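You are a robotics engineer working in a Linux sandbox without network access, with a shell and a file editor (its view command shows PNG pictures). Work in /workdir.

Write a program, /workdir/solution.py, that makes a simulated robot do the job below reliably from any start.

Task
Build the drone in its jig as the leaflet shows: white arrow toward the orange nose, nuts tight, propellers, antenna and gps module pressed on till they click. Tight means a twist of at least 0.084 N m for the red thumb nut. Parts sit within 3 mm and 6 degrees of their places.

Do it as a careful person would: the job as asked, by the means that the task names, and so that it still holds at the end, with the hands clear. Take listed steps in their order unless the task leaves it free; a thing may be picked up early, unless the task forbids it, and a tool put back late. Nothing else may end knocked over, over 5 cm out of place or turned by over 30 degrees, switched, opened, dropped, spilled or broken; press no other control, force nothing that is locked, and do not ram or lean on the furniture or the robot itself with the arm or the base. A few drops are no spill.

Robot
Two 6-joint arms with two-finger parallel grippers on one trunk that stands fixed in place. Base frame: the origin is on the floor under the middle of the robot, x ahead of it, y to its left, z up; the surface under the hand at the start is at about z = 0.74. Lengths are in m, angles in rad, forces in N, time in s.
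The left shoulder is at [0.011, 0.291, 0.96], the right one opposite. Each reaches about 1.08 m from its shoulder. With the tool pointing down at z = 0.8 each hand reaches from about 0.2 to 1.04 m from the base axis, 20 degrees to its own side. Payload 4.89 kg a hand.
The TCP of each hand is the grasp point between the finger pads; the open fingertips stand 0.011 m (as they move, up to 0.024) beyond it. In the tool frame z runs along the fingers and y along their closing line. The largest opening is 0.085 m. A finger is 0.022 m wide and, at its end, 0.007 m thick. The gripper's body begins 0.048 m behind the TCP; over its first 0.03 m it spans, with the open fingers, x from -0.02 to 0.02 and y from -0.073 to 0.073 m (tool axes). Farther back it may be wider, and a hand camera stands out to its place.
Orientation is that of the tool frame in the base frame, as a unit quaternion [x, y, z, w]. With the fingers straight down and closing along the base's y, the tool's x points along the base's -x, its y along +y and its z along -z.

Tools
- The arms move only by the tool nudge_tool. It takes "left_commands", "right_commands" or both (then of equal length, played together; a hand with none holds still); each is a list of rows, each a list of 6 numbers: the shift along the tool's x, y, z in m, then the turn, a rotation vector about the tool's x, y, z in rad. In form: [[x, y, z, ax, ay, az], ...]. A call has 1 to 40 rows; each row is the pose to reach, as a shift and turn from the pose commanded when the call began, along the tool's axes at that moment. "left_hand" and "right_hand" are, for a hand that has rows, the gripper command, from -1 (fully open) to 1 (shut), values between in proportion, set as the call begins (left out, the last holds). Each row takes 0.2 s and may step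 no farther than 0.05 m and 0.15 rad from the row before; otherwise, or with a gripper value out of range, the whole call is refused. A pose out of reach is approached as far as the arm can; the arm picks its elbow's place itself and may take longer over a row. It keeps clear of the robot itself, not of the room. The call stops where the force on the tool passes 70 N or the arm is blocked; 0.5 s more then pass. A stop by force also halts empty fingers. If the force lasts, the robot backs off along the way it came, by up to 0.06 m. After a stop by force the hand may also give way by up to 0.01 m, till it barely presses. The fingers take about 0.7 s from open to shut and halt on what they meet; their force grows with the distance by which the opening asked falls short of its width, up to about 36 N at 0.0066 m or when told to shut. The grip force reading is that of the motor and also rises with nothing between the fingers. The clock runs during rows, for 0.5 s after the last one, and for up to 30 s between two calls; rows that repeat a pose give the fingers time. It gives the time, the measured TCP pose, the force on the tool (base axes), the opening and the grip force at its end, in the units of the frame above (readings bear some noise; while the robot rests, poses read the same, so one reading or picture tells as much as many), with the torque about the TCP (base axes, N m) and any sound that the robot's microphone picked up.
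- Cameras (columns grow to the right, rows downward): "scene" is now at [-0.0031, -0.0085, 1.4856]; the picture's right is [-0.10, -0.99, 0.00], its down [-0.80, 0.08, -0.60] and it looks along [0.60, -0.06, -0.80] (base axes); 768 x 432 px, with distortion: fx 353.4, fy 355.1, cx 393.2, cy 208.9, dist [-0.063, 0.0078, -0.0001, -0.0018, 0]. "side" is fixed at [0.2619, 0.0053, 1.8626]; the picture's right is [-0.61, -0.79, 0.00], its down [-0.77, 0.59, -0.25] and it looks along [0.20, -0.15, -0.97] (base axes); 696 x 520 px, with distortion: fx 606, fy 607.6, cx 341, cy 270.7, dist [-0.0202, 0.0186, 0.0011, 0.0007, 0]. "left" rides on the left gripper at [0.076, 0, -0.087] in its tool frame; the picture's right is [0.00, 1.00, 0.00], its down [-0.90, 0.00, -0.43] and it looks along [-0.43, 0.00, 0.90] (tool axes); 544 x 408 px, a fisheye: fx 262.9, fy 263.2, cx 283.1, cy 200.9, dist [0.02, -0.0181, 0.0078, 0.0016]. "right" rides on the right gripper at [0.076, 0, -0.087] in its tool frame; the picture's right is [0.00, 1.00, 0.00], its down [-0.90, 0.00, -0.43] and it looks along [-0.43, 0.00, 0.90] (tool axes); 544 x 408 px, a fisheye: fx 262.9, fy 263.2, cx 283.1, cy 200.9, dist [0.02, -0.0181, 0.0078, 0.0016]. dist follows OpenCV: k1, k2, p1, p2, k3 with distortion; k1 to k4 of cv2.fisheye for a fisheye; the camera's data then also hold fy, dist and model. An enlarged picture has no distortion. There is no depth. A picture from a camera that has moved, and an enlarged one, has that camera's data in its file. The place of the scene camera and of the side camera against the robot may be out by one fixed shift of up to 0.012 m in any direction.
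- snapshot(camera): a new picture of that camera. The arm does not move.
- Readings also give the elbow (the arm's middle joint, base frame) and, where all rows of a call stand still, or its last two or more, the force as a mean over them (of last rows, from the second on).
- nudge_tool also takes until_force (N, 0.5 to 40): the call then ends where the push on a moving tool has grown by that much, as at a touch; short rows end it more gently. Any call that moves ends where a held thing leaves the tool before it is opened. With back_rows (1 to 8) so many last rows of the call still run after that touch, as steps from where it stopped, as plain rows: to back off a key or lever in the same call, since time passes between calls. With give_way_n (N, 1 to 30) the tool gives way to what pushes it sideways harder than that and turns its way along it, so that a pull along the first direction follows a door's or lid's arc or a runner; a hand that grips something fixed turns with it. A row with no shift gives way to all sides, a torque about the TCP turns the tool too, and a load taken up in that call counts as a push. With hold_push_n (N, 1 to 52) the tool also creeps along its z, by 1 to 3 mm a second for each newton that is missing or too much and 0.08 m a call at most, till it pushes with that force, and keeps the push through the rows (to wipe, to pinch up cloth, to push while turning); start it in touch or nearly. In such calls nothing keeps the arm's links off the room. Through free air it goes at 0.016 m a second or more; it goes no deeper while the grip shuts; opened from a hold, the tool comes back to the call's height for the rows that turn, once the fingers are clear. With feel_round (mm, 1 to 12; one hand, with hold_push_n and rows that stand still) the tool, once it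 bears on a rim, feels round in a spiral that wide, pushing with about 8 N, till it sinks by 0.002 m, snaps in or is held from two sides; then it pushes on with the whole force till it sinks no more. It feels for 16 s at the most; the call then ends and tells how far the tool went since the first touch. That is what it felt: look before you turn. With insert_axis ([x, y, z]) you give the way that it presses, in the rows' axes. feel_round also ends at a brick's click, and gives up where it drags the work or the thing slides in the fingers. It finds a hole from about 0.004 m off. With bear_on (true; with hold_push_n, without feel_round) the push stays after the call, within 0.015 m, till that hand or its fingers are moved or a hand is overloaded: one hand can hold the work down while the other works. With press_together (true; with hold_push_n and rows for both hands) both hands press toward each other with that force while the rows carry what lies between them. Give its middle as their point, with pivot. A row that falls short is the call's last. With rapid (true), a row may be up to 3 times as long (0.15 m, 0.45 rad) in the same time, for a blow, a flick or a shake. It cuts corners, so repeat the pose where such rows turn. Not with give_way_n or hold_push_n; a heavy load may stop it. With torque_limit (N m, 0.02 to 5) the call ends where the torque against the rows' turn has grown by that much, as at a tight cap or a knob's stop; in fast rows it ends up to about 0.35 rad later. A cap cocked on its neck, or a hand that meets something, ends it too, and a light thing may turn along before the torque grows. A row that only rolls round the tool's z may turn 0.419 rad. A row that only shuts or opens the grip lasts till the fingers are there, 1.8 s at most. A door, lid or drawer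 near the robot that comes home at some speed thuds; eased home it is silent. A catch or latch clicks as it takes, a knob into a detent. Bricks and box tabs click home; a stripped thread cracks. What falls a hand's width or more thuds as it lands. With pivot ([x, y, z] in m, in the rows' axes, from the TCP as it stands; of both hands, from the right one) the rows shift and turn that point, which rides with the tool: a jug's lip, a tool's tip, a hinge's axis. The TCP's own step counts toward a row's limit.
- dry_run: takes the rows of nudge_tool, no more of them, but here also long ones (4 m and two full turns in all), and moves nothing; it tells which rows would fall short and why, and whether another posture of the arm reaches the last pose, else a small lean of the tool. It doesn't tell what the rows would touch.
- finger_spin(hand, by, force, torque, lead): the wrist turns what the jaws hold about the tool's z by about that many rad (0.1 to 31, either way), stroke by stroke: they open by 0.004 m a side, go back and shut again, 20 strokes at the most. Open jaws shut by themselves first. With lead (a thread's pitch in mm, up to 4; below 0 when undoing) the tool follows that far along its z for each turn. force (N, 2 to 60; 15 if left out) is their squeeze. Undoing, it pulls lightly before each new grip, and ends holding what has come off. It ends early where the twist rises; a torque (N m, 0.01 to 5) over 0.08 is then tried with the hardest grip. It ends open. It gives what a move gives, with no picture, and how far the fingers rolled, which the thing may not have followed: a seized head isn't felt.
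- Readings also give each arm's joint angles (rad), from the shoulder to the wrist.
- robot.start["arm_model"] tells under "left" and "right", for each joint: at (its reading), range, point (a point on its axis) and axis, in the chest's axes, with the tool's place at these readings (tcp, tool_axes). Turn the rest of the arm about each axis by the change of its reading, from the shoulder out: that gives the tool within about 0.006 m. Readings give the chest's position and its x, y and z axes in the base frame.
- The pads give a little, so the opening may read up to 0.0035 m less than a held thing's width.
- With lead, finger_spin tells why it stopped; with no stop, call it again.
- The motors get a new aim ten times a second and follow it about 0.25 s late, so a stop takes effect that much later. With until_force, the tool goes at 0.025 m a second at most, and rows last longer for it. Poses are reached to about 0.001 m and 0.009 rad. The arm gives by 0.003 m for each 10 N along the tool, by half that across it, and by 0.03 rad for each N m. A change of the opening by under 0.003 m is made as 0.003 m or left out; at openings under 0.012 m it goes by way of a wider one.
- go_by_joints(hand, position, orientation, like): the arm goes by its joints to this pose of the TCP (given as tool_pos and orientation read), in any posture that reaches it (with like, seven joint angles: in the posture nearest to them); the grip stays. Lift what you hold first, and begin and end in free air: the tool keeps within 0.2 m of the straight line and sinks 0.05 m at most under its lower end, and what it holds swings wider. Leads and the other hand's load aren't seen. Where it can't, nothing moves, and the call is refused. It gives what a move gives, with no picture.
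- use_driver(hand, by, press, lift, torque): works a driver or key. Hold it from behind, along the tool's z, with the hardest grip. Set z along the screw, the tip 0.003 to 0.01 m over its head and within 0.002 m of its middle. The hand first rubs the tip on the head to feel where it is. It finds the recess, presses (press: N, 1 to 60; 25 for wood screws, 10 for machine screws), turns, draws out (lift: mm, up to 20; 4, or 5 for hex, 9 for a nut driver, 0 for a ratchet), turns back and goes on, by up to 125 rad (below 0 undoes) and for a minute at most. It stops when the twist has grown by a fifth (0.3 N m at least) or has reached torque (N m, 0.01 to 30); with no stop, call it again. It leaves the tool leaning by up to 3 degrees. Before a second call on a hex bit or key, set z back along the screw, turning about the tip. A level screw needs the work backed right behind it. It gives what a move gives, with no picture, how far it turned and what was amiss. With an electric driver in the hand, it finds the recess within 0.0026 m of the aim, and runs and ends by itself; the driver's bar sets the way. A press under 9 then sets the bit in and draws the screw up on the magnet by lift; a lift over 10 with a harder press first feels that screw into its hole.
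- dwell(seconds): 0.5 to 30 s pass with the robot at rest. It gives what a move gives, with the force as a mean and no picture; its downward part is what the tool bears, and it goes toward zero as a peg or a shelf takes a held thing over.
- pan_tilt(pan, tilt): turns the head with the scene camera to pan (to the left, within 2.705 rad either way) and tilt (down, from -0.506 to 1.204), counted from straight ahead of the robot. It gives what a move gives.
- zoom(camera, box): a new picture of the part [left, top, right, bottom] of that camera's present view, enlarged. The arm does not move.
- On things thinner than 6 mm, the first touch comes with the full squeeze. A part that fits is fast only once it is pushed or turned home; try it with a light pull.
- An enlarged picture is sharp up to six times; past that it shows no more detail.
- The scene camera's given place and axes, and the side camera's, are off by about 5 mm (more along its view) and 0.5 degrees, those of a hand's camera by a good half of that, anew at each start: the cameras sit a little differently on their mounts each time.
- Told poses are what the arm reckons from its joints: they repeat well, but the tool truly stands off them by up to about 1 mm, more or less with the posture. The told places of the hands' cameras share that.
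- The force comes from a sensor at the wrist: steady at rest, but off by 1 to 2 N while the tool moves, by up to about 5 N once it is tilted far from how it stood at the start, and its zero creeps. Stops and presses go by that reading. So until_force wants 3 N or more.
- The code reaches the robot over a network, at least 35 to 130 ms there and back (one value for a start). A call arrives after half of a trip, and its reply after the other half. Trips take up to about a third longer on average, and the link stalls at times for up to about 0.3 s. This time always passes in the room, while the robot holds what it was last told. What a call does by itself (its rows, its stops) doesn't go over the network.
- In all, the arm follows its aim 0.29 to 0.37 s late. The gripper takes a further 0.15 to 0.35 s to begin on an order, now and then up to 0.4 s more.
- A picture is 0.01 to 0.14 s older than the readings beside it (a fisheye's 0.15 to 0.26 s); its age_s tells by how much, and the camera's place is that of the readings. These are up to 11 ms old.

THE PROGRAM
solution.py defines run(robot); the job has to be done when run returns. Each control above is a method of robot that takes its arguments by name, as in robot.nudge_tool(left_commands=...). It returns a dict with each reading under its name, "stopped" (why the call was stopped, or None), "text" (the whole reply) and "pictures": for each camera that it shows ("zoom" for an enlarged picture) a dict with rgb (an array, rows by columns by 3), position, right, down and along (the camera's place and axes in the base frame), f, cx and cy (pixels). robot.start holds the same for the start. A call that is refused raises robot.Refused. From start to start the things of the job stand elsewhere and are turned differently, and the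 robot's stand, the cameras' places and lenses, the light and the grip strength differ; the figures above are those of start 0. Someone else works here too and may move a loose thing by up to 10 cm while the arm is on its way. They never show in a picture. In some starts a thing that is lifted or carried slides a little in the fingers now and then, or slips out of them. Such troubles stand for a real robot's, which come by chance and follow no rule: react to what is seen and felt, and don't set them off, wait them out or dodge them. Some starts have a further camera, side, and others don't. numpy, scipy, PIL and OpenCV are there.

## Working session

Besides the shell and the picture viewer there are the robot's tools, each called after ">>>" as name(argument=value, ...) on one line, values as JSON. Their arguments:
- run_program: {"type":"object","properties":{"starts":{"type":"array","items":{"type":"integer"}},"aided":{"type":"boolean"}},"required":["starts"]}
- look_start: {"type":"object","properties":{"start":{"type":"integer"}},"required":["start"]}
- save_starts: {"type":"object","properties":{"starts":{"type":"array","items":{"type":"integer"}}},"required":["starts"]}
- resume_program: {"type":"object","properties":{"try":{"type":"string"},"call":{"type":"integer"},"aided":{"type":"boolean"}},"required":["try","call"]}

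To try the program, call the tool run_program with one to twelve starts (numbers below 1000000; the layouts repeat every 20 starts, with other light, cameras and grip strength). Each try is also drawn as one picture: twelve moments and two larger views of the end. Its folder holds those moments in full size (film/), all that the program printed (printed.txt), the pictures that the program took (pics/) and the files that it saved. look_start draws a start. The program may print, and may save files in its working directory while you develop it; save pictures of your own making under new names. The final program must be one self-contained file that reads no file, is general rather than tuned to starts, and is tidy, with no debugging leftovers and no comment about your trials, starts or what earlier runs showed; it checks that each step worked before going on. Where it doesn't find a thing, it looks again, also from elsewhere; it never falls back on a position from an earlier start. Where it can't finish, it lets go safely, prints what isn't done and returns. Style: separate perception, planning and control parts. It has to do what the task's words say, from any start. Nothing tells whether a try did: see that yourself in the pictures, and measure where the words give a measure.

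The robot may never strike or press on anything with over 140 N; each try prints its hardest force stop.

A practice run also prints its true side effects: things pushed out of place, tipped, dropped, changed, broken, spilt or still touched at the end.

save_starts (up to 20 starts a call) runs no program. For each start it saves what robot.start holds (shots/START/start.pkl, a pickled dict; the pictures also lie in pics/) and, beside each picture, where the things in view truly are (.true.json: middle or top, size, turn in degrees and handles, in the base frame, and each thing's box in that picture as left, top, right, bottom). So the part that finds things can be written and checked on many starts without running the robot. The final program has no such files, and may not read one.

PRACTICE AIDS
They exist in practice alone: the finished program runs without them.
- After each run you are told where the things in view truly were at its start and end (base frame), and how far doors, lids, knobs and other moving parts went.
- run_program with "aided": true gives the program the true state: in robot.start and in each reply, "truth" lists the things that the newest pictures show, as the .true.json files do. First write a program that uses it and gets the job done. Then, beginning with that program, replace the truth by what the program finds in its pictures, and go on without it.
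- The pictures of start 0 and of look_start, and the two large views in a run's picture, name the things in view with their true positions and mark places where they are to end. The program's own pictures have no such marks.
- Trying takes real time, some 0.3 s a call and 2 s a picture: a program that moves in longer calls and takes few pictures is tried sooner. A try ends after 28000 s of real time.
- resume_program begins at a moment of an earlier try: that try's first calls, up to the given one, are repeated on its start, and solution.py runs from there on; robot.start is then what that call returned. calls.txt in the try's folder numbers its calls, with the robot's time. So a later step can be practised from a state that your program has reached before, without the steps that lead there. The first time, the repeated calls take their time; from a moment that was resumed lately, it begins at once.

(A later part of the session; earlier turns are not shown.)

```bash
cd /workdir; cat src/a_geometry.py src/b_kit.py
```

```text
"""Builds the four-inch drone in its jig, step by step as the leaflet shows.

Lengths are in mm and poses are 4 x 4 matrices; only the Hand and the cameras convert to the
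robot's units.  The parts of the program: geometry, the kit's shapes, perception, planning,
control, and the assembly steps that tie them together.
"""
import itertools
from collections import Counter
from copy import copy
from dataclasses import dataclass, replace
from functools import cached_property, lru_cache

import cv2
import numpy as np
from scipy.optimize import least_squares
from scipy.spatial.distance import cdist
from scipy.spatial.transform import Rotation


# ======================================================================================
# Geometry
# ======================================================================================

def pose(position=(0, 0, 0), turn=(0, 0, 0)):
    """The pose with this position and this rotation vector."""
    matrix = np.eye(4)
    matrix[:3, :3] = cv2.Rodrigues(np.asarray(turn, float))[0]
    matrix[:3, 3] = position
    return matrix


def shift(x=0.0, y=0.0, z=0.0):
    return pose((x, y, z))


def spin(angle):
    return pose(turn=(0, 0, angle))


def pitch(angle):
    return pose(turn=(0, angle, 0))


def twist(vector):
    return pose(vector[:3], vector[3:6])


def untwist(matrix):
    return np.r_[matrix[:3, 3], Rotation.from_matrix(matrix[:3, :3]).as_rotvec()]


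def inverse(matrix):
    result = np.eye(4)
    result[:3, :3] = matrix[:3, :3].T
    result[:3, 3] = -matrix[:3, :3].T @ matrix[:3, 3]
    return result


def apply(matrix, points):
    return np.asarray(points, float) @ matrix[:3, :3].T + matrix[:3, 3]


def heading(matrix):
    """Direction of a pose's x axis, seen from above."""
    return float(np.arctan2(matrix[1, 0], matrix[0, 0]))


def lean(matrix):
    """Angle between a pose's z axis and the vertical."""
    return float(np.arccos(np.clip(abs(matrix[2, 2]), 0, 1)))


def angle_between(a, b):
    return float(np.arccos(np.clip((np.sum(a[:3, :3] * b[:3, :3]) - 1) / 2, -1, 1)))


def wrap(angle, period=2 * np.pi):
    return (angle + period / 2) % period - period / 2


def apart(a, b):
    """Distance of two poses or points, seen from above."""
    a, b = (np.asarray(v)[:2, 3] if np.ndim(v) == 2 else np.asarray(v)[:2] for v in (a, b))
    return float(np.hypot(*(a - b)))


def circle(x, y, radius, count=16, phase=0.0):
    angles = phase + np.arange(count) * 2 * np.pi / count
    return np.c_[x + radius * np.cos(angles), y + radius * np.sin(angles)]


def rectangle(x0, x1, y0, y1):
    return np.array([[x0, y0], [x1, y0], [x1, y1], [x0, y1]], float)


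def turned(points, angle):
    c, s = np.cos(angle), np.sin(angle)
    return np.asarray(points, float) @ np.array([[c, s], [-s, c]])


def at_height(points, z):
    points = np.atleast_2d(np.asarray(points, float))
    return np.c_[points, np.full(len(points), float(z))]


def inside(outline, points):
    """Which points of the plane lie inside a polygon."""
    a, b = outline, np.roll(outline, -1, axis=0)
    x, y = points[:, :1], points[:, 1:2]
    spans = (a[:, 1] > y) != (b[:, 1] > y)
    slope = (b[:, 0] - a[:, 0]) / np.where(a[:, 1] == b[:, 1], 1, b[:, 1] - a[:, 1])
    return (spans & (x < a[:, 0] + (y - a[:, 1]) * slope)).sum(axis=1) % 2 == 1


def crosses(outline, starts, ends):
    """Which segments of the plane touch a polygon."""
    a, edge = outline, np.roll(outline, -1, axis=0) - outline
    way, gap = (ends - starts)[:, None], a - starts[:, None]
    det = way[..., 0] * edge[:, 1] - way[..., 1] * edge[:, 0]
    det = np.where(np.abs(det) < 1e-9, 1e-9, det)
    s = (gap[..., 0] * edge[:, 1] - gap[..., 1] * edge[:, 0]) / det
    t = (gap[..., 0] * way[..., 1] - gap[..., 1] * way[..., 0]) / det
    return ((s >= 0) & (s <= 1) & (t >= 0) & (t <= 1)).any(axis=1) | inside(outline, starts)


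# ======================================================================================
# The kit: shapes of the parts and their places as the leaflet shows them
# ======================================================================================

TABLE_Z = 740.0
MAT_Z = 750.0
BOLT, PIN = 31.82, 15.18            # half the spacing of the outer bolts and the inner pins
BOLT_TOP, PIN_TOP = 55.4, 41.5      # over the mat
CORNERS = [(1, 1), (-1, 1), (-1, -1), (1, -1)]
MOTOR_X = 62.45                     # from an arm's outer hole to its motor
SOCKET_X = 18.9                     # from the tail mount's sleeves to its antenna socket
QUARTERS = [k * np.pi / 2 for k in range(4)]
ALL_ROUND = [k * np.pi / 12 for k in range(24)]
MAX_OPENING = 85.0
LEANS = (0.0, 0.15, -0.15, 0.3, -0.3)       # of the hand, to reach far or to pass something
STEEP = (0.55, -1.0)                        # to set up a part that lies on its side


@dataclass
class Solid:
    """A convex upright prism."""
    outline: np.ndarray
    bottom: float
    top: float
    colour: str

    @cached_property
    def corners(self):
        return np.vstack([at_height(self.outline, self.bottom), at_height(self.outline, self.top)])


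def tip_length(opening):
    """How far the fingertips stand beyond the TCP."""
    return float(np.interp(opening, [0, 17, 30, 42, 64, 85], [24.1, 24.2, 23.6, 22.2, 17.9, 10.8]))


def gripper_solids(opening):
    """The fingers and the gripper's body, in tool axes."""
    tip, y = tip_length(opening), opening / 2
    solids = [Solid(rectangle(-22, 22, -opening / 2 - 35, opening / 2 + 35), -95, -48, None)]
    for s in (-1, 1):
        solids += [Solid(rectangle(-11.3, 11.3, y, y + 8) * [1, s], tip - 20, tip, None),
                   Solid(rectangle(-11.3, 11.3, y, y + 13) * [1, s], tip - 38, tip - 20, None),
                   Solid(rectangle(-15, 15, y + 0.5, y + 22) * [1, s], tip - 52, tip - 38, None),
                   Solid(rectangle(-20, 20, min(y + 0.5, 7 + y / 2), y + 40) * [1, s], -50, tip - 48, None)]
    return solids


def tool_down(position, side):
    """Fingers straight down at position, with the camera standing toward side."""
    return shift(*position) @ spin(side) @ pose(turn=(np.pi, 0, 0))


@dataclass
class Grip:
    """A way to take a part."""
    tool: np.ndarray    # in the part's axes
    width: float
    lean: float         # of the hand against the part's axis, toward its camera
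    cost: float
    lift: float         # how much higher the fingers may stay if something is in the way


def grips(tips, width, sides, leans=LEANS + STEEP, cost=0.0, lift=2.0, rise=0.0):
    """Grips with the middle between the fingertips at tips; leaning fingers rise to spare their corners."""
    return [Grip(shift(*tips) @ tool_down((0, 0, rise * abs(np.sin(angle))), side) @ pitch(-angle)
                 @ shift(z=-tip_length(width)), width, angle, cost + 9 * abs(angle), lift + 4 * abs(angle))
            for side in sides for angle in leans]


class Shape:
    """A part's solids (for colour and cover) and its sharp edges (for measuring)."""

    def __init__(self, name, key, count=1, symmetry=1, rest=0.0, topples=False):
        self.name, self.count, self.symmetry = name, count, symmetry
        self.topples = topples                                      # whether it can lie on its side
        self.rest = rest                                            # usual height over the mat
        self.key_colour, self.key_point, self.key_radius = key      # its most telling patch
        self.solids, self.grips = [], []
        self.leans = [0.0]                                          # usual pitches at rest
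        self.mounting_lean = 0.3                                    # the most with which the hand can mount it
        self.points, self.tangents, self.rods = np.zeros((0, 3)), np.zeros((0, 3)), np.zeros((0, 7))

    def solid(self, outline, bottom, top, colour):
        self.solids.append(Solid(np.asarray(outline, float), bottom, top, colour))

    def edge(self, points, tangents):
        self.points = np.vstack([self.points, points])
        self.tangents = np.vstack([self.tangents, tangents])

    def ring(self, x, y, z, radius):
        around = circle(0, 0, 1, int(np.clip(5 * radius, 12, 36)))
        self.edge(at_height([x, y] + radius * around, z), at_height(turned(around, np.pi / 2), 0))

    def path(self, corners, z, closed=False):
        corners = at_height(corners, z)
        for a, b in zip(corners, np.roll(corners, -1, axis=0) if closed else corners[1:]):
            length = np.linalg.norm(b - a)
            count = max(2, int(length / 2.5))
            share = (np.arange(count)[:, None] + 0.5) / count
            self.edge(a + share * (b - a), np.tile((b - a) / length, (count, 1)))

    def rod(self, start, end, radius):
        """The two sides of a cylinder, wherever it is seen from."""
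        way = np.subtract(end, start)
        length = np.linalg.norm(way)
        self.rods = np.vstack([self.rods, [np.r_[point, way / length, s * radius] for s in (-1, 1)
                                           for point in np.linspace(start, end, max(3, int(length / 2)))]])

    def post(self, x, y, bottom, top, radius):
        self.rod((x, y, bottom), (x, y, top), radius)

    def edges(self, eye):
        """Edge points and their directions as seen from eye (in the part's axes)."""
        middles, axes, radius = self.rods[:, :3], self.rods[:, 3:6], self.rods[:, 6:]
        across = np.cross(axes, eye - middles)
        distance = np.linalg.norm(across, axis=1, keepdims=True) + 1e-9
        sine, across = np.minimum(np.abs(radius) / distance, 1), across / distance
        sides = middles + radius * np.sqrt(1 - sine ** 2) * across + np.abs(radius) * sine * np.cross(across, axes)
        return np.vstack([self.points, sides]), np.vstack([self.tangents, axes])

    @cached_property
    def corners(self):
        return np.vstack([solid.corners for solid in self.solids])

    @cached_property
    def middle(self):
        return (self.corners.min(axis=0) + self.corners.max(axis=0)) / 2

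    @cached_property
    def stubby(self):
        """Whether its edges lie too close together to show a slight tilt."""
        return np.ptp(np.vstack([self.points, self.rods[:, :3]]), axis=0).max() < 20


def add_star(shape, bottom, top, colour):
    """The outline that the three plates share: a square with four diagonal tabs."""
    half, tab, reach, bevel = 22.85, 8.0, 53.4, 5.2
    end = np.array([(reach - bevel, -tab), (reach, bevel - tab), (reach, tab - bevel), (reach - bevel, tab)])
    notch = half - tab * np.sqrt(2)
    quarter = np.vstack([[half, notch], turned(end, np.pi / 4), [notch, half]])
    shape.path(np.vstack([turned(quarter, a) for a in QUARTERS]), top, closed=True)
    shape.solid(rectangle(-half, half, -half, half), bottom, top, colour)
    for angle in (np.pi / 4, -np.pi / 4):
        shape.solid(turned(np.vstack([end, -end]), angle), bottom, top, colour)


def make_frame():
    shape = Shape("base plate", ("orange", (33, 0, 13), 10))
    add_star(shape, 10, 13, "grey")
    nose = [(22.85, -11), (33.8, -11), (46.7, 0), (33.8, 11), (22.85, 11)]
    shape.solid(nose, 10, 13, "orange")
    shape.path(nose, 13)
    for sx, sy in CORNERS:
        shape.solid(circle(sx * BOLT, sy * BOLT, 1.9, 8), 13, BOLT_TOP - 1, None)
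        shape.solid(circle(sx * PIN, sy * PIN, 1.5, 8), 13, PIN_TOP - 1, None)
        shape.post(sx * BOLT, sy * BOLT, 20, BOLT_TOP - 12, 1.87)
        shape.post(sx * BOLT, sy * BOLT, BOLT_TOP - 9, BOLT_TOP - 2, 1.98)
        shape.post(sx * PIN, sy * PIN, 19, PIN_TOP - 3, 1.5)
    return shape


def make_arm():
    """Origin: the underside of the outer hole; x runs to the motor."""
    shape = Shape("motor arm", ("purple", (MOTOR_X, 0, 16), 11), count=4, rest=13, topples=True)
    side = np.array([(-34.9, 0), (-27.5, 6.92), (44.5, 6.92), (54.4, 12.9), (68.4, 12.9), (76.35, 5.94)])
    other = side[::-1] * [1, -1]
    clip = rectangle(12.7, 17.7, -3.5, 3.5)
    shape.solid(circle(MOTOR_X, 0, 8.2), -13, 0, "grey")
    shape.solid(np.vstack([side[:3], other[3:5]]), 0, 5, "grey")
    shape.solid(np.vstack([side[2:], other[:4]]), 0, 5, "grey")
    shape.solid(clip, 5, 6.75, "white")
    shape.solid(circle(MOTOR_X, 0, 11.7), 8.3, 19, "purple")
    shape.solid(circle(MOTOR_X, 0, 2.5, 8), 19, 28.5, None)
    for z in (0, 5):
        shape.path(np.vstack([side, other[:-1]]), z, closed=True)
    shape.path(clip, 6.75, closed=True)
    shape.ring(0, 0, 5, 2.57)
    shape.ring(-23.52, 0, 5, 2.1)
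    shape.post(MOTOR_X, 0, 9.5, 17.5, 11.7)
    shape.post(MOTOR_X, 0, 21.5, 26.5, 2.48)
    for z, radius in ((8.3, 11.7), (18.66, 11.7), (19.64, 9.44), (20.77, 5.48), (29, 1.59)):
        shape.ring(MOTOR_X, 0, z, radius)
    shape.leans = [0.0, -0.14, -0.3]
    for x, width, cost in ((31, 13.8, 0), (20, 13.8, 1), (8, 13.8, 2), (61.4, 25.8, 4), (-12, 13.8, 8)):
        for toward, extra in ((np.pi, 0), (0, 8)):
            shape.grips += grips((x, 0, -3), width, [toward], LEANS, cost + extra, lift=4)
    for s in (-1, 1):
        shape.grips += grips((MOTOR_X, -1.5 * s, 12.5), 23.4, [s * np.pi / 2], STEEP[:1], lift=0)
        shape.grips += grips((MOTOR_X, 4 * s, 16.3), 23.4, [s * np.pi / 2], STEEP[1:], lift=0)
    return shape


def make_plate(name, key, colour):
    shape = Shape(name, key, symmetry=4, rest=9)
    add_star(shape, 0, 2.5, colour)
    for sx, sy in CORNERS:
        shape.ring(sx * BOLT, sy * BOLT, 2.5, 2.55)
    shape.grips = grips((0, 0, -3), 45.7, QUARTERS, lift=1.5)
    return shape


def make_clamp():
    shape = make_plate("clamp plate", ("silver", (0, 0, 2.5), 22), "silver")
    for sx, sy in CORNERS:
        shape.ring(sx * PIN, sy * PIN, 2.5, 2.03)
    return shape


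def make_top():
    shape = make_plate("top plate", ("yellow", (0, 0, 7), 16), "grey")
    for angle in QUARTERS:
        shape.solid(turned(rectangle(12.7, 15.8, -15.8, 15.8), angle), 2.5, 6, "yellow")
    shape.path(rectangle(-15.8, 15.8, -15.8, 15.8), 7, closed=True)
    shape.path(rectangle(-12.72, 12.72, -12.72, 12.72), 6, closed=True)
    return shape


def add_grommets(shape):
    for sx, sy in CORNERS:
        shape.solid(circle(sx * PIN, sy * PIN, 3.36, 12), 5, 9, "white")
        shape.solid(circle(sx * PIN, sy * PIN, 1.9, 8), 8.9, 9, None)
        shape.ring(sx * PIN, sy * PIN, 9, 3.36)
        shape.ring(sx * PIN, sy * PIN, 9, 1.94)


def make_speed_controller():
    shape = Shape("speed controller", ("blue", (0, 0, 6), 20))
    half = 20.85
    shape.solid(np.vstack([turned([(half, -18), (half, 18)], a) for a in QUARTERS]), 3.5, 5.1, "blue")
    shape.solid(rectangle(-10.5, 10.5, -20.5, 20.5), 5.1, 7.5, "blue")
    shape.solid(rectangle(-28.5, -21.5, -8, 8), 2.5, 7.5, "yellow")
    for angle in QUARTERS:
        shape.path(turned([(half, -17), (half, 17)], angle), 5.1)
    for y in range(-8, 9, 4):
        shape.path(rectangle(16.8, 20, y - 1.4, y + 1.4), 5.15, closed=True)
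    add_grommets(shape)
    shape.grips = grips((0, 0, 1.2), 2 * half, (0, np.pi), lift=1)
    return shape


def make_flight_controller():
    shape = Shape("flight controller", ("green", (0, 0, 5), 18))
    half = 18.85
    arrow = [(-2, -2.55), (7.9, -2.55), (7.9, -7.05), (17.5, 0), (7.9, 7.05), (7.9, 2.55), (-2, 2.55)]
    chip, socket = rectangle(-15.9, -5.9, -5, 5), rectangle(-6, 6, 12.9, 18.8)
    shape.solid(rectangle(-half, half, -half, half), 3.3, 4.9, "green")
    shape.solid(arrow[2:5], 4.9, 5.1, "white")
    shape.solid(rectangle(-2, 7.9, -2.55, 2.55), 4.9, 5.1, "white")
    shape.solid(chip, 4.9, 6.1, "grey")
    shape.solid(socket, 4.9, 8, "white")
    shape.solid(rectangle(-4.2, 4.2, -18.8, -12.2), 4.9, 8, "silver")
    for angle in QUARTERS:
        shape.path(turned([(half, -12), (half, 12)], angle), 4.9)
    for outline, z in ((arrow, 5.2), (chip, 6.1), (socket, 8)):
        shape.path(outline, z, closed=True)
    add_grommets(shape)
    shape.grips = grips((0, 0, 1.2), 2 * half, QUARTERS, lift=1)
    return shape


def make_bracket(name, colour, width):
    """Camera pod and tail mount: two sleeves, with the origin between them, carry a block on webs."""
    shape = Shape(name, (colour, (18, 0, 22), 12))
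    for s in (-1, 1):
        shape.solid(np.array([(8, 11), (12, 12.5), (4.5, 29.5), (1.2, 27.5)]) * [1, s], 0, 20, colour)
        shape.solid(circle(0, s * BOLT, 5.16, 12), 0, 24, colour)
        shape.ring(0, s * BOLT, 24, 5.16)
        shape.ring(0, s * BOLT, 24, 2.45)
        shape.post(0, s * BOLT, 3, 22, 5.16)
    for side, cost in ((np.pi, 0), (0, 3)):
        for angle in LEANS + STEEP:
            shape.grips += grips((25 + 10 * min(abs(angle), 0.5), 0, 8), width, [side], [angle], cost, lift=4, rise=4)
    return shape


def make_pod():
    shape = make_bracket("camera pod", "orange", 25.8)
    shape.solid(rectangle(8.5, 28.3, -12.4, 12.4), 1.0, 23.3, "orange")
    shape.solid(rectangle(28.3, 31.3, -6.3, 6.3), 9, 20.5, None)
    for z in (2.6, 21.85):
        for x in (10, 26.8):
            shape.rod((x, -9, z), (x, 9, z), 2)
        for y in (-10.87, 10.87):
            shape.rod((13, y, z), (25, y, z), 2)
    lens, around = shift(33.37, 0, 15.23) @ pitch(np.pi / 2 - 0.31), circle(0, 0, 1, 30)
    shape.edge(apply(lens, at_height(6.88 * around, 0)), at_height(turned(around, np.pi / 2), 0) @ lens[:3, :3].T)
    return shape


def make_tail():
    shape = make_bracket("tail mount", "teal", 23.8)
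    shape.solid(rectangle(8, 27.82, -11.92, 11.92), 0, 21.9, "teal")
    shape.ring(SOCKET_X, 0, 21.9, 3.47)
    for x in (8, 27.82):
        shape.path([(x, -8), (x, 8)], 21.9)
    for y in (-11.92, 11.92):
        shape.path([(11, y), (25, y)], 21.9)
    return shape


def make_nut():
    shape = Shape("thumb nut", ("red", (0, 0, 8), 6.5), count=4, symmetry=0, topples=True)
    shape.solid(circle(0, 0, 4, 8), 0, 2.5, "red")
    shape.solid(circle(0, 0, 6.6), 2.5, 11, "red")
    shape.ring(0, 0, 11, 6.66)
    shape.ring(0, 0, 11, 2.3)
    shape.ring(0, 0, 2.5, 6.76)
    shape.post(0, 0, 4, 10, 6.88)
    shape.grips, shape.mounting_lean = grips((0, 0, 2.5), 13.2, ALL_ROUND, rise=3.5), 0.0
    return shape


def make_gps():
    shape = Shape("gps module", ("white", (0, 0, 12), 13), symmetry=4)
    body, patch = rectangle(-12.4, 12.4, -12.4, 12.4), rectangle(-9, 9, -9, 9)
    shape.solid(body, 0, 13.4, "white")
    shape.solid(patch, 13.9, 14, "tan")
    for outline, z in ((body, 0.5), (body, 13.4), (patch, 14)):
        shape.path(outline, z, closed=True)
    shape.ring(0, 0, 14.45, 1.12)
    shape.grips = grips((0, 0, 6.5), 25, QUARTERS, lift=1.5, rise=4)
    return shape


def make_antenna():
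    shape = Shape("antenna", ("red", (0, 0, 59), 8), symmetry=0, topples=True)
    shape.solid(circle(0, 0, 3, 8), 0, 13, None)
    shape.solid(circle(0, 0, 2.48, 8), 13, 48, "grey")
    shape.solid(circle(0, 0, 7.9), 48, 66, "red")
    shape.solid(circle(0, 0, 6), 66, 68, "red")
    shape.post(0, 0, 17, 46, 2.48)
    shape.post(0, 0, 49, 65, 7.9)
    for z, radius in ((48, 7.9), (66, 7.9), (68, 6)):
        shape.ring(0, 0, z, radius)
    shape.grips, shape.mounting_lean = grips((0, 0, 49), 15.8, ALL_ROUND, rise=4), 1.0
    return shape


def make_propeller(colour):
    shape = Shape(f"{colour} propeller", (colour, (0, 0, 9), 28), count=2, symmetry=3)
    side = np.array([(7, 2.5), (17, 5.6), (27, 6.2), (40, 4.6), (51, 0.8)])
    for k in range(3):
        shape.solid(turned(np.vstack([side, side[::-1] * [1, -1]]), k * 2 * np.pi / 3), 3.8, 5.2, colour)
    shape.solid(circle(0, 0, 7.46), 0, 15.2, colour)
    shape.solid(circle(0, 0, 3.44, 12), 16.4, 16.5, None)
    shape.post(0, 0, 8, 14.5, 7.46)
    for z, radius in ((16.5, 3.44), (15.2, 7.46), (10.8, 7.46)):
        shape.ring(0, 0, z, radius)
    shape.grips, shape.mounting_lean = grips((0, 0, 8.5), 14.9, ALL_ROUND, lift=1, rise=8), 0.15
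    return shape


FRAME, ARM, CLAMP, TOP = make_frame(), make_arm(), make_clamp(), make_top()
SPEED, FLIGHT, POD, TAIL = make_speed_controller(), make_flight_controller(), make_pod(), make_tail()
NUT, GPS, ANTENNA = make_nut(), make_gps(), make_antenna()
PINK, YELLOW = make_propeller("pink"), make_propeller("yellow")
PARTS = [ARM, TOP, CLAMP, SPEED, FLIGHT, POD, TAIL, ANTENNA, NUT, GPS, PINK, YELLOW]


@dataclass(eq=False)
class Place:
    """Where a part goes: its seat in the axes of the part that carries it."""
    shape: Shape
    carrier: "Place"
    seat: np.ndarray
    depth: float                # how far above its seat the part meets its bolt, shaft or socket
    fastening: str = "rest"     # rest, screw or click
    item: "Item" = None


def leaflet(base):
    """The leaflet's steps after the first; the places of one step may be filled in any order."""
    def on_bolts(shape, z, x=0.0, y=0.0, angle=0.0, top=BOLT_TOP, fastening="rest"):
        return Place(shape, base, shift(x, y, z) @ spin(angle), top - z, fastening)

    arms = [on_bolts(ARM, 13, sx * BOLT, sy * BOLT, np.arctan2(sy, sx)) for sx, sy in CORNERS]
    tail, top = on_bolts(TAIL, 20.5, -BOLT, angle=np.pi), on_bolts(TOP, 44.5)
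    return [arms,
            [on_bolts(CLAMP, 18)],
            [on_bolts(SPEED, 20.5, top=PIN_TOP)],
            [on_bolts(FLIGHT, 29.5, top=PIN_TOP)],
            [on_bolts(POD, 20.5, BOLT), tail],
            [top],
            [on_bolts(NUT, 47, sx * BOLT, sy * BOLT, fastening="screw") for sx, sy in CORNERS],
            [Place(GPS, top, shift(z=2.5), 4.5, "click")],
            [Place(ANTENNA, tail, shift(SOCKET_X, 0, 7.5), 14.4, "click")],
            [Place(shape, arm, shift(MOTOR_X, 0, 20.8), 8.2, "click")
             for shape, arm in zip([PINK, YELLOW, PINK, YELLOW], arms)]]
```

```bash
cd /workdir; cat src/c_perception.py | head -330
```

```text
# ======================================================================================
# Perception
# ======================================================================================

LEAST_LIKENESS, GOOD_LIKENESS = 0.25, 0.6
SWAY = (0.25, 0.001)    # how far a camera's place and direction may be off from one picture to the next
MAT_TINT = np.array([0.69, 0.86, 1.0], np.float32)
HUES = {        # middle and half width of the hue in degrees, least and greatest saturation
    "red": (0, 13, 0.30, 2), "orange": (24, 11, 0.50, 2), "tan": (29, 14, 0.22, 0.62),
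    "yellow": (55, 14, 0.45, 2), "green": (132, 30, 0.20, 2), "teal": (177, 14, 0.30, 2),
    "blue": (226, 18, 0.43, 2), "purple": (274, 26, 0.18, 2), "pink": (331, 15, 0.25, 2),
    "mat": (205, 16, 0.15, 0.47), "wood": (36, 14, 0.14, 0.62),
}


def ramp(value, middle, width):
    return np.clip((value - middle) / width + 0.5, 0, 1)


class View:
    """One picture with its camera, and the gripper that stands in front of it."""

    def __init__(self, picture, mount, tool, opening, bias=(0, 0, 0)):
        self.rgb = np.asarray(picture["rgb"])
        self.size = np.array(self.rgb.shape[1::-1])
        self.focal = np.array([picture["f"], picture.get("fy", picture["f"])])
        self.centre = np.array([picture["cx"], picture["cy"]])
        self.fisheye = picture["dist"] if picture.get("model") == "fisheye" else None
        self.told = shift(*1000 * np.asarray(picture["position"]) + bias)
        axes = np.array([picture["right"], picture["down"], picture["along"]]).T
        self.told[:3, :3] = Rotation.from_matrix(axes).as_matrix()
        self.mount = mount
        self.tool, self.gripper = tool, gripper_solids(opening)
        self.cache = {}

    @property
    def pose(self):
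        return self.told @ self.mount

    @property
    def eye(self):
        return self.pose[:3, 3]

    def lens(self, local):
        """Pixels of points in the camera's axes."""
        if self.fisheye is None:
            return local[:, :2] / np.maximum(local[:, 2:], 1) * self.focal + self.centre
        off_axis = np.maximum(np.hypot(local[:, 0], local[:, 1]), 1e-9)
        angle = np.arctan2(off_axis, local[:, 2])
        angle = angle * np.polyval(np.r_[self.fisheye[::-1], 1], np.minimum(angle, 1.3) ** 2)
        return local[:, :2] * (angle / off_axis)[:, None] * self.focal + self.centre

    def project(self, points):
        return self.lens(apply(inverse(self.pose), np.atleast_2d(points)))

    def ray(self, pixel):
        return self.pose[:3, :3] @ np.r_[(pixel - self.centre) / self.focal, 1]

    def on_level(self, pixel, z):
        ray = self.ray(pixel)
        return self.eye + ray * (z - self.eye[2]) / ray[2]

    def depth(self, point):
        return apply(inverse(self.pose), point)[2]

    def covers(self, pixels, margin=2):
        return ((pixels >= margin) & (pixels <= self.size - 1 - margin)).all(axis=1)

    def cached(self, key, make):
        if key not in self.cache:
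            self.cache[key] = make()
        return self.cache[key]

    def lab(self):
        return self.cached("lab", lambda: cv2.GaussianBlur(
            cv2.cvtColor(self.rgb.astype(np.float32) / 255, cv2.COLOR_RGB2Lab), (0, 0), 0.9))

    def gain(self):
        """Channel gains that give the mat its true tint and a brightness of one."""
        sample = self.rgb[::6, ::6].astype(np.float32) / 255
        hue, saturation, value = cv2.split(cv2.cvtColor(sample, cv2.COLOR_RGB2HSV))
        mat = (hue > 190) & (hue < 222) & (saturation > 0.18) & (saturation < 0.5) & (value > 0.3)
        if mat.mean() < 0.04:
            return np.full(3, 1.3, np.float32)
        return MAT_TINT / np.median(sample[mat], axis=0)

    def hsv(self, step):
        small = cv2.resize(self.rgb[:self.size[1] // step * step, :self.size[0] // step * step],
                           tuple(self.size // step), interpolation=cv2.INTER_AREA)
        balanced = small.astype(np.float32) / 255 * self.cached("gain", self.gain)
        return cv2.split(cv2.cvtColor(balanced, cv2.COLOR_RGB2HSV))

    def blind(self, step):
        """Where the gripper hides the scene, in the picture reduced by step."""
        mask = np.zeros(tuple(self.size // step)[::-1], np.uint8)
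        for solid in self.gripper:
            fill_hull(mask, (self.project(apply(self.tool, solid.corners)) + 0.5) / step - 0.5, 1)
        return mask > 0

    def colour(self, name, step=1):
        """How much each pixel of the picture, reduced by step, has this colour (0 to 1)."""
        def make():
            hue, saturation, value = self.cached(("hsv", step), lambda: self.hsv(step))
            plain = 1 - ramp(saturation, 0.17, 0.10)
            if name == "grey":
                share = np.maximum(plain * (1 - ramp(value, 0.95, 0.2)), 1 - ramp(value, 0.30, 0.15))
            elif name == "silver":
                share = plain * ramp(value, 0.52, 0.2)
            elif name == "white":
                share = (1 - ramp(saturation, 0.22, 0.14)) * ramp(value, 0.72, 0.3)
            else:
                middle, width, least, most = HUES[name]
                share = ((1 - ramp(np.abs(wrap(hue - middle, 360)), width, 6)) * ramp(value, 0.16, 0.1)
                         * ramp(saturation, least, 0.12) * (1 - ramp(saturation, most, 0.12)))
            return (share * ~self.cached(("blind", step), lambda: self.blind(step))).astype(np.float32)
        return self.cached((name, step), make)


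def fill_hull(image, pixels, value):
    hull = cv2.convexHull(np.round(np.clip(pixels, -4000, 4000) * 8).astype(np.int32))
    cv2.fillConvexPoly(image, hull, value, cv2.LINE_8, 3)


def hidden(points, eye, place, solids):
    """Which points these solids, standing at place, hide from eye."""
    back = inverse(place)
    points, eye = apply(back, points), apply(back, eye)
    way = eye - points
    rise = np.where(np.abs(way[:, 2]) < 1e-6, 1e-6, way[:, 2])
    covered = np.zeros(len(points), bool)
    for solid in solids:
        middle = solid.outline.mean(axis=0)
        spokes = solid.outline - middle
        lengths = np.linalg.norm(spokes, axis=1, keepdims=True)
        a, b = (solid.bottom + 0.1 - points[:, 2]) / rise, (solid.top - 0.1 - points[:, 2]) / rise
        enter, leave = np.maximum(np.minimum(a, b), 0.002), np.minimum(np.maximum(a, b), 1)
        starts, ends = (points[:, :2] + way[:, :2] * t[:, None] for t in (enter, leave))
        near = np.linalg.norm((starts + ends) / 2 - middle, axis=1) < (
            lengths.max() + np.linalg.norm(ends - starts, axis=1) / 2)
        test = np.flatnonzero((leave > enter) & near & ~covered)
        if len(test) and solid.top - solid.bottom > 0.3:
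            covered[test] = crosses(middle + spokes * (1 - 0.25 / lengths), starts[test], ends[test])
    return covered


# Rough poses: slide a drawing of the part over the picture's colours.

def slide(view, shape, place, slack):
    """The best likeness of the part within slack of place, at the same height, and that pose."""
    middle = apply(place, shape.key_point)
    depth = view.depth(middle)
    step = max(1, int(round(view.focal[0] / depth / (1.2 if shape.key_radius > 9 else 2.0))))
    scale = view.focal[0] / depth / step
    to_camera = inverse(view.pose) @ place
    outlines = [(view.lens(apply(to_camera, solid.corners)) + 0.5) / step - 0.5 for solid in shape.solids]
    rim, margin = max(2, int(3 * scale)), int(np.ceil(slack * scale))
    corner = np.floor(np.vstack(outlines).min(axis=0)).astype(int) - rim
    size = np.ceil(np.vstack(outlines).max(axis=0)).astype(int) + rim + 1 - corner
    eye = inverse(to_camera)[:3, 3]
    if depth < 40 or size.max() > 600 or (eye[2] < 0.36 * np.linalg.norm(eye) and not shape.topples):
        return 0.0, place
    colours = list(dict.fromkeys(solid.colour for solid in shape.solids))
    drawing = np.zeros(size[::-1], np.uint8)
    layers = list(zip(shape.solids, outlines))
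    for solid, outline in layers if eye[2] > 0 else layers[::-1]:
        fill_hull(drawing, outline - corner, 1 + colours.index(solid.colour))
    unknown = drawing == 1 + (colours + [None]).index(None)
    window = np.array([[1, 0, corner[0] - margin], [0, 1, corner[1] - margin]], float)
    likeness, total = 0.0, 1e-9
    for index, colour in enumerate(colours):
        own = drawing == index + 1
        if colour is None or not own.any():
            continue
        around = (cv2.dilate(own.astype(np.uint8), np.ones((2 * rim + 1,) * 2)) > 0) & ~own & ~unknown
        weight = np.sqrt(own.sum()) * (1.5 if colour == shape.key_colour else 1)
        template = own / own.sum() - 0.8 * around / max(around.sum(), 1)
        patch = cv2.warpAffine(view.colour(colour, step), window, tuple(size + 2 * margin),
                               flags=cv2.INTER_NEAREST | cv2.WARP_INVERSE_MAP)
        likeness = likeness + weight * cv2.matchTemplate(patch, template.astype(np.float32), cv2.TM_CCORR)
        total += weight
    if np.ndim(likeness) == 0:
        return 0.0, place
    _, best, _, where = cv2.minMaxLoc(likeness)
    pixel = view.project(middle)[0] + (np.array(where) - margin) * step
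    return best / total, shift(*(view.on_level(pixel, middle[2]) - middle)) @ place


def turned_about(place, point, turn):
    """The pose turned by a rotation vector (base axes) about a point of the part."""
    pivot = apply(place, point)
    return shift(*pivot) @ pose(turn=turn) @ shift(*-pivot) @ place


def polish(view, shape, likeness, place, free):
    """Climb to the best likeness by turning the part; if free, also by tipping it."""
    for angle in (0.1, 0.05, 0.025):
        turns = [place[:3, 2] * angle] if shape.symmetry else []
        turns += [place[:3, axis] * angle * 2 for axis in (0, 1) if free]
        for turn in turns:
            for sign in (1, -1):
                for _ in range(3):
                    tried = slide(view, shape, turned_about(place, shape.key_point, sign * turn), 3)
                    if tried[0] <= likeness + 0.002:
                        break
                    likeness, place = tried
    return likeness, place


def key_patches(view, shape):
    """Middles of the patches that have the part's telling colour and size, the clearest first."""
    z = MAT_Z + shape.rest + shape.key_point[2]
    scale = view.focal[0] / view.depth(view.on_level(view.size / 2, z))
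    step = max(1, int(shape.key_radius * scale / 5))
    share, radius = view.colour(shape.key_colour, step), shape.key_radius * scale / step
    peak = cv2.GaussianBlur(share, (0, 0), 0.7 * radius) - cv2.GaussianBlur(share, (0, 0), 1.8 * radius)
    tops = (peak == cv2.dilate(peak, np.ones((int(radius) * 2 + 1,) * 2))) & (peak > 0.05)
    rows, columns = np.nonzero(tops)
    return [view.on_level((np.array([c, r]) + 0.5) * step - 0.5, z)
            for r, c in sorted(zip(rows, columns), key=lambda rc: -peak[rc])]


@lru_cache(maxsize=None)
def attitudes(shape, tipped):
    """The ways in which a part may lie, upright or tipped, with its telling patch at the origin."""
    own = ALL_ROUND[:24 // shape.symmetry] if shape.symmetry else [0.0]
    if tipped:
        tilted = [pitch(tilt) @ spin(angle) for tilt in (0.4, 0.8, 1.2, 1.6)[:4 if shape.topples else 2]
                  for angle in own[::1 if tilt > 1 else 2]]
        turns = [spin(angle) @ tilt for tilt in tilted for angle in ALL_ROUND
                 if np.ptp(apply(tilt, shape.corners)[:, 2]) < np.ptp(shape.corners[:, 2]) + 40]
    else:
        turns = [spin(angle) @ pitch(shape.leans[len(shape.leans) // 2]) for angle in own]
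    return [turn @ shift(*-np.array(shape.key_point)) for turn in turns]


def recognise(view, shape, point, tipped=False, keep=1):
    """The likeliest poses of a part, upright or tipped, whose telling patch lies at point."""
    places = [shift(*point) @ attitude for attitude in attitudes(shape, tipped)]
    tries = [slide(view, shape, place, 0.7 * shape.key_radius) for place in places
             if not tipped or apply(place, shape.corners)[:, 2].min() > TABLE_Z - 5]
    best = []
    for likeness, place in sorted(tries, key=lambda tried: -tried[0]):
        if len(best) < keep and all(angle_between(place, other) > 0.45 for _, other in best):
            best.append((likeness, place))
    return [polish(view, shape, *tried, free=tipped) for tried in best]


# Exact poses: draw the part's edges onto the edges in the pictures.

@dataclass
class Fit:
    pose: np.ndarray
    support: float      # share of the visible edge points that lie on an edge of the picture
    seen: int           # number of visible edge points
    mount: np.ndarray = None


def edge_offsets(view, pixels, normals, scales, reach):
    """For each point, the offsets (mm) and strengths of the clearest edges across it."""
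    span = int(2.5 * reach * np.median(scales)) + 3
    offsets = np.arange(-span, span + 0.1, 0.5)
    along = turned(normals, np.pi / 2)[:, None]
    line = (pixels[:, None] + offsets[:, None] * normals[:, None]).astype(np.float32)
    profile = sum(cv2.remap(view.lab(), (line + side * along).astype(np.float32), None, cv2.INTER_LINEAR,
                            borderMode=cv2.BORDER_REPLICATE) for side in (-1.5, 0, 1.5)) / 3
    slope = np.linalg.norm(profile[:, 2:] - profile[:, :-2], axis=2)
    before, here, after = slope[:, :-2], slope[:, 1:-1], slope[:, 2:]
    strength = np.where((here >= before) & (here > after) & (here > 0.8), here, 0)
    exact = offsets[2:-2] + 0.25 * (before - after) / np.minimum(before - 2 * here + after, -1e-6)
    best = np.argsort(-strength, axis=1)[:, :5]
    return (np.take_along_axis(exact, best, 1) / scales[:, None],
            np.minimum(np.take_along_axis(strength, best, 1), 8) ** 2)


def edge_terms(view, shape, place, shown, reach):
    """Edges found near the part's, and how a change of its pose or the camera's mount moves these."""
    to_camera = inverse(view.pose) @ place
    points, tangents = (a[shown] for a in shape.edges(inverse(to_camera)[:3, 3]))
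    local = apply(to_camera, points)
    pixels = view.lens(local)
    along = view.lens(apply(to_camera, points + 0.1 * tangents)) - pixels
    normals = turned(along / np.maximum(np.linalg.norm(along, axis=1, keepdims=True), 1e-9), np.pi / 2)
    offsets, strengths = edge_offsets(view, pixels, normals, view.focal[0] / local[:, 2], reach)
    pull = np.c_[normals, -(normals * local[:, :2]).sum(axis=1) / local[:, 2]]
    own = pull @ to_camera[:3, :3]
    return offsets, strengths, np.c_[own, np.cross(points - shape.middle, own), -pull, -np.cross(local, pull)]


def visible_edges(view, shape, place, others):
    points, tangents = shape.edges(apply(inverse(place), view.eye))
    points = apply(place, points)
    sight = points - view.eye
    end_on = np.abs((tangents @ place[:3, :3].T * sight).sum(axis=1)) > 0.97 * np.linalg.norm(sight, axis=1)
    shown = view.covers(view.project(points)) & ~end_on
    for where, solids in [(place, shape.solids), (view.tool, view.gripper), *others]:
        shown[shown] = ~hidden(points[shown], view.eye, where, solids)
    return shown


def edge_pixels(view, shape, place, others=()):
    points = shape.edges(apply(inverse(place), view.eye))[0]
    return view.project(apply(place, points[visible_edges(view, shape, place, others)]))


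def fit_edges(views, shape, guess, spread, reach=1.2, others=(), mount_spread=(0, 0)):
    """The pose near guess, as the last view has it, at which the part's edges lie on those of the pictures.

    spread tells how far off guess may be (sideways, upward, in tilt, in heading); others are the
    poses and solids of things that may hide it.  The views may sway a little against each other;
    with mount_spread, the mount of their camera is corrected as well.
    """
    last, views = views[-1], [copy(view) for view in views]
    sways = [SWAY if len(views) > 1 else (0, 0)] * len(views)
    doubt = np.r_[np.array(spread)[[0, 0, 1, 2, 2, 3]], np.repeat([mount_spread, *sways], 3)] + 1e-7
    firmness, moved, place = np.diag(doubt ** -2.0), np.zeros(len(doubt)), guess
    stages = [r for r in (3.0, 2.0, 1.2, 0.8, 0.5, 0.35, 0.22, 0.15) if r <= reach]
    for stage, width in enumerate(stages):
        if stage in (0, len(stages) - 3):
            shown = [visible_edges(view, shape, place, others) for view in views]
        terms = [(*found, np.c_[slopes, np.kron(own, slopes[:, 6:])])
                 for view, some, own in zip(views, shown, np.eye(len(views))) if some.any()
                 for *found, slopes in [edge_terms(view, shape, place, some, width)]]
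        if not terms:
            return Fit(guess, 0.0, 0)
        offsets, strengths, slopes = (np.vstack(column) for column in zip(*terms))
        change = np.zeros(len(doubt))
        for _ in range(6):
            belief = strengths * np.exp(-0.5 * ((offsets - (slopes @ change)[:, None]) / width) ** 2)
```

```bash
cd /workdir; cat src/c_perception.py | tail -n +331
```

```text
            belief /= belief.sum(axis=1, keepdims=True) + 3
            noise = max(0.3, width) ** 2
            change = np.linalg.solve((slopes.T * belief.sum(axis=1)) @ slopes / noise + firmness,
                                     slopes.T @ (belief * offsets).sum(axis=1) / noise - firmness @ moved)
        moved += change
        place = place @ shift(*shape.middle) @ twist(change[:6]) @ shift(*-shape.middle)
        for view, sway in zip(views, change[12:].reshape(-1, 6)):
            view.mount = view.mount @ twist(change[6:12] + sway)
    mount = last.mount @ twist(moved[6:12])
    pixel = np.mean([view.depth(apply(place, shape.middle)) / view.focal[0] for view in views])
    on_edge = (np.abs(offsets - (slopes @ change)[:, None]) < max(0.22, 0.9 * pixel)) & (strengths > 1.5)
    return Fit(last.told @ mount @ inverse(views[-1].pose) @ place, on_edge.any(axis=1).sum() / max(len(offsets), 45), len(offsets), mount)


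def meeting_point(views, points):
    """Where the lines of sight through these points, one for each view, come closest."""
    rays = [point - view.eye for point, view in zip(points, views)]
    across = [np.eye(3) * 1.001 - np.outer(ray, ray) / (ray @ ray) for ray in rays]
    return np.linalg.solve(sum(across), sum(a @ point for a, point in zip(across, points)))


def sighted(views, shape, guess, slack):
    """The rough pose of a part within slack of guess; with two views, at the height where both see it."""
    likeness, rough = polish(views[-1], shape, *slide(views[-1], shape, guess, slack), free=False)
    keys = [apply(slide(view, shape, rough, slack)[1], shape.key_point) for view in views]
    return likeness, shift(*meeting_point(views, keys) - apply(rough, shape.key_point)) @ rough


def best_fit(fits):
    return max(fits, key=lambda fit: fit.support, default=Fit(np.eye(4), 0.0, 0))


def locate(views, shape, guess, slack, others=()):
    """The exact pose of a loose part within slack of guess: lying as usual if that fits, else like guess."""
    likeness, rough = sighted(views, shape, guess, slack)
    if likeness < LEAST_LIKENESS:
        return Fit(guess, 0.0, 0)
    pivot = np.array(shape.key_point)
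    level = shift(*apply(rough, pivot)) @ spin(heading(rough))
    usual = best_fit(fit_edges(views, shape, level @ pitch(angle) @ shift(*-pivot),
                               (2, 3, 0.01 if shape.stubby else 0.1, 0.05), 2.0, others) for angle in shape.leans)
    if usual.support > 0.78:
        return usual
    tipped = best_fit(fit_edges(views, shape, start, (2, 3, 0.1, 0.05), 2.0, others) for start in (guess, rough))
    return tipped if tipped.support > usual.support + 0.06 else usual


def search(views, shape, near, known, others):
    """The exact pose of a part that lies in any way, and at any height, somewhere near a point in two views."""
    points = []
    for pair in itertools.product(*(new_patches(view, shape, known)[:6] for view in views)):
        point = meeting_point(views, pair)
        miss = np.linalg.norm(views[0].on_level(views[0].project(pair[0])[0], point[2]) - point)
        if miss < 0.4 * shape.key_radius and TABLE_Z - 5 < point[2] < MAT_Z + 100:
            points.append(point)
    sightings = [sighting for point in sorted(points, key=lambda point: apart(point, near))[:3]
                 for tipped in (False, True) for sighting in recognise(views[-1], shape, point, tipped, keep=3)]
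    sightings.sort(key=lambda sighting: -sighting[0])
    return best_fit(locate(views, shape, place, 6, others) for _, place in sightings[:5])


def locate_held(view, shape, guess):
    """The pose of a part in the fingers: as it was gripped if that fits, else slid between the pads."""
    turning = 0.02 if shape.symmetry in (1, 4) else 1e-4
    firm = fit_edges([view], shape, guess, (1, 0.3, 0.004 if shape.stubby else 0.04, turning), 2.0)
    if firm.support > 0.7:
        return firm
    pads = view.tool @ shift(z=18)
    slips = [pads @ shift(x, 0, z) @ pitch(angle) @ inverse(pads) @ guess
             for x in (-5, -2.5, 0, 2.5, 5) for z in (0, 3, 6) for angle in (-0.3, -0.15, 0, 0.15, 0.3)]
    slips = sorted(slips, key=lambda slip: -slide(view, shape, slip, 0)[0])[:8]
    slid = best_fit(fit_edges([view], shape, slip, (1.5, 1.5, 0.08, turning), 2.0) for slip in [guess, *slips])
    return slid if slid.support > firm.support + 0.08 else firm


def calibrate(views, guess):
    """The base plate's pose and the camera's mount, from pictures taken all around the plate."""
    seen = []
    for view in views:
        _, rough = polish(view, FRAME, *slide(view, FRAME, guess, 12), free=False)
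        seen.append(fit_edges([view], FRAME, rough, (3, 3, 0.03, 0.05)).pose)

    def misfit(x):
        back = inverse(seen[0] @ twist(x[:6]))
        gaps = [untwist(back @ view.told @ twist(x[6:]) @ inverse(view.pose) @ place)
                for view, place in zip(views, seen)]
        return np.r_[(np.array(gaps) * [1, 1, 0.5, 100, 100, 200]).ravel(), x[6:] * np.repeat([0.03, 15], 3)]

    x = least_squares(misfit, np.zeros(12)).x
    for view in views:
        view.mount = twist(x[6:])
    return fit_edges(views, FRAME, seen[0] @ twist(x[:6]), (3, 3, 0.002, 0.05), 0.5, mount_spread=(3, 0.006))


# The bench: the mat, the parts on and around it, and whatever else stands there.

@dataclass(eq=False)
class Item:
    shape: Shape
    pose: np.ndarray
    mounted: bool = False
    moves: int = 0      # how often it has been put aside

    @property
    def key(self):
        return apply(self.pose, self.shape.key_point)


def joined(carrier, items):
    """A shape, in the carrier's axes, that has the edges of these items too."""
    shape = copy(carrier.shape)
    for item in items:
        place, rods = inverse(carrier.pose) @ item.pose, item.shape.rods
        shape.edge(apply(place, item.shape.points), item.shape.tangents @ place[:3, :3].T)
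        shape.rods = np.vstack([shape.rods, np.c_[apply(place, rods[:, :3]), rods[:, 3:6] @ place[:3, :3].T, rods[:, 6]]])
    return shape


def grid(low, high, cell):
    """Middles of the cells of a map, indexed by x and y."""
    return np.stack(np.meshgrid(*(np.arange(a, b, cell) for a, b in zip(low, high)), indexing="ij"), axis=-1)


def sample(image, pixels):
    columns, rows = np.clip(np.round(pixels), 0, np.array(image.shape[::-1]) - 1).astype(int).T
    return image[rows, columns]


def find_mat(views, otherwise):
    """The four corners of the blue mat, if the views show it."""
    cells = grid((150, -1000), (1300, 1000), 4.0)
    points, blue = at_height(cells.reshape(-1, 2), MAT_Z), np.zeros(cells.shape[:2], bool)
    for view in views:
        pixels = view.project(points)
        blue |= (view.covers(pixels) & (sample(view.colour("mat"), pixels) > 0.5)).reshape(blue.shape)
    blue = cv2.morphologyEx(blue.astype(np.uint8), cv2.MORPH_OPEN, np.ones((5, 5)))
    count, labels, stats, _ = cv2.connectedComponentsWithStats(cv2.morphologyEx(blue, cv2.MORPH_CLOSE, np.ones((9, 9))))
    if count < 2 or stats[1:, cv2.CC_STAT_AREA].max() < 3000:
        return otherwise
    largest = labels == 1 + stats[1:, cv2.CC_STAT_AREA].argmax()
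    return cv2.boxPoints(cv2.minAreaRect(cells[largest].astype(np.float32))).astype(float)


def is_new(view, shape, point, known):
    """Whether a patch of the part's telling colour, seen at point, belongs to none of the known items."""
    pixel = view.project(point)[0]
    return all(apart(view.on_level(pixel, item.key[2]), item.key) > 0.8 * max(shape.key_radius, item.shape.key_radius) + 2
               for item in known if shape.key_colour in (solid.colour for solid in item.shape.solids))


def new_patches(view, shape, known):
    return [point for point in key_patches(view, shape) if is_new(view, shape, point, known)]


def find_items(views, shape, count, known, doubt):
    """The count likeliest parts of this shape besides the known items; doubt(point) counts against a sighting."""
    def likeliest(sightings):
        found = []
        for likeness, place, view in sorted(sightings, key=lambda sighting: -sighting[0]):
            item = Item(shape, place)
            if likeness > LEAST_LIKENESS and is_new(view, shape, item.key, known + [other for _, other in found]):
                found.append((likeness, item))
        return found[:count]

    def sight(patches, tipped):
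        return [(likeness - doubt(shape, apply(place, shape.key_point)), place, view) for view, point in patches
                for likeness, place in recognise(view, shape, point, tipped)]

    patches = [(view, point) for view in views
               for point in [p for p in new_patches(view, shape, known) if doubt(shape, p) < 1][:count + 12]]
    upright = sight(patches, tipped=False)
    clear = [item for likeness, item in likeliest(upright) if likeness > GOOD_LIKENESS]
    if len(clear) == count:
        return clear
    unclear = [patches[k] for k in np.argsort([-sighting[0] for sighting in upright])
               if is_new(patches[k][0], shape, patches[k][1], clear)]
    tipped = [(likeness - 0.1, *rest) for likeness, *rest in sight(unclear[:8], tipped=True)]
    return [item for _, item in likeliest(upright + tipped)]


class Bench:
    """What is where: the items, and a map of the heights around them."""

    CELL = 2.0

    def __init__(self, mat):
        self.mat, self.items = mat, []
        self.misses, self.failed_grips = [], []     # sightings that a close look didn't confirm; tool poses
        self.low = mat.min(axis=0) - 240
        self.cells = grid(self.low, mat.max(axis=0) + 240, self.CELL)
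        on_mat = inside(mat, self.cells.reshape(-1, 2)).reshape(self.cells.shape[:2]).astype(np.uint8)
        self.inland = self.CELL * cv2.distanceTransform(on_mat, cv2.DIST_L2, 3)     # distance to the mat's edge
        self.floor = np.where(on_mat, MAT_Z, TABLE_Z).astype(np.float32)
        self.clutter = on_mat == 0

    def doubt(self, shape, point):
        """How much it tells against a sighting that it lies far off the mat, or where a close look found nothing."""
        outside = -cv2.pointPolygonTest(self.mat.astype(np.float32), tuple(map(float, point[:2])), True)
        misses = sum(miss.shape is shape and apart(miss.key, point) < 15 for miss in self.misses)
        return 0.25 * misses + np.interp(outside, [20, 150, 160], [0, 0.2, 1])

    def loose(self, shape=None):
        return [item for item in self.items if not item.mounted and shape in (None, item.shape)]

    def covers(self, besides, near):
        """Poses and solids of the other items near a pose: they may hide a part there."""
        return [(item.pose, item.shape.solids) for item in self.items
                if item is not besides and apart(item.pose, near) < 150]

    def take_stock(self, views, known=()):
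        """Find anew all parts that are still needed, besides the known ones."""
        self.items = [item for item in self.items if item.mounted] + list(known)
        for shape in PARTS:
            needed = shape.count - sum(item.shape is shape for item in self.items)
            if needed > 0:
                self.items += find_items(views, shape, needed, self.items, self.doubt)
        self.note_clutter(views)

    def note_clutter(self, views):
        """Mark where the nearest picture shows neither bare mat or table nor one of the items."""
        points = np.dstack([self.cells, self.floor]).reshape(-1, 3)
        nearest = np.full(len(points), np.inf)
        for view in views:
            drawn = np.zeros_like(view.blind(2), np.uint8)
            for item in self.items:
                for solid in item.shape.solids:
                    fill_hull(drawn, view.project(apply(item.pose, solid.corners)) / 2, 1)
            pixels, distance = view.project(points), np.linalg.norm(points - view.eye, axis=1)
            shown = np.flatnonzero(view.covers(pixels) & ~sample(view.blind(2), pixels / 2) & (distance < nearest))
            explained, mat, wood = (sample(image, pixels[shown] / 2) > 0.3 for image in (
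                cv2.dilate(drawn, np.ones((5, 5))), view.colour("mat", 2), view.colour("wood", 2)))
            self.clutter.flat[shown] = ~(explained | mat | wood & (self.inland.flat[shown] < 10))
            nearest[shown] = distance[shown]

    def heights(self, besides=()):
        """The height map without some items; clutter is taken to be the taller the wider it is."""
        clutter = cv2.morphologyEx(self.clutter.astype(np.uint8), cv2.MORPH_OPEN, np.ones((2, 2)))
        width = cv2.distanceTransform(cv2.morphologyEx(clutter, cv2.MORPH_CLOSE, np.ones((7, 7))), cv2.DIST_L2, 3)
        tallest = np.where(self.cells[..., 0] < self.mat[:, 0].min(), 0, 200)    # in front lies the room's floor
        heights = self.floor + np.minimum(2.5 * self.CELL * width + 3 * (width > 0), tallest)
        layers = [apply(item.pose, solid.corners) for item in self.items if item not in besides
                  for solid in item.shape.solids]
        drawn = np.zeros_like(self.floor)
        for corners in sorted(layers, key=lambda corners: corners[:, 2].max()):
            fill_hull(drawn, self.index(corners), corners[:, 2].max())
        return np.maximum(heights, drawn).astype(np.float32)

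    def index(self, points):
        return (points[:, 1::-1] - self.low[::-1]) / self.CELL

    def clearance(self, heights, points):
        """How far each point stands above the height map."""
        return points[:, 2] - sample(heights, self.index(points))
```

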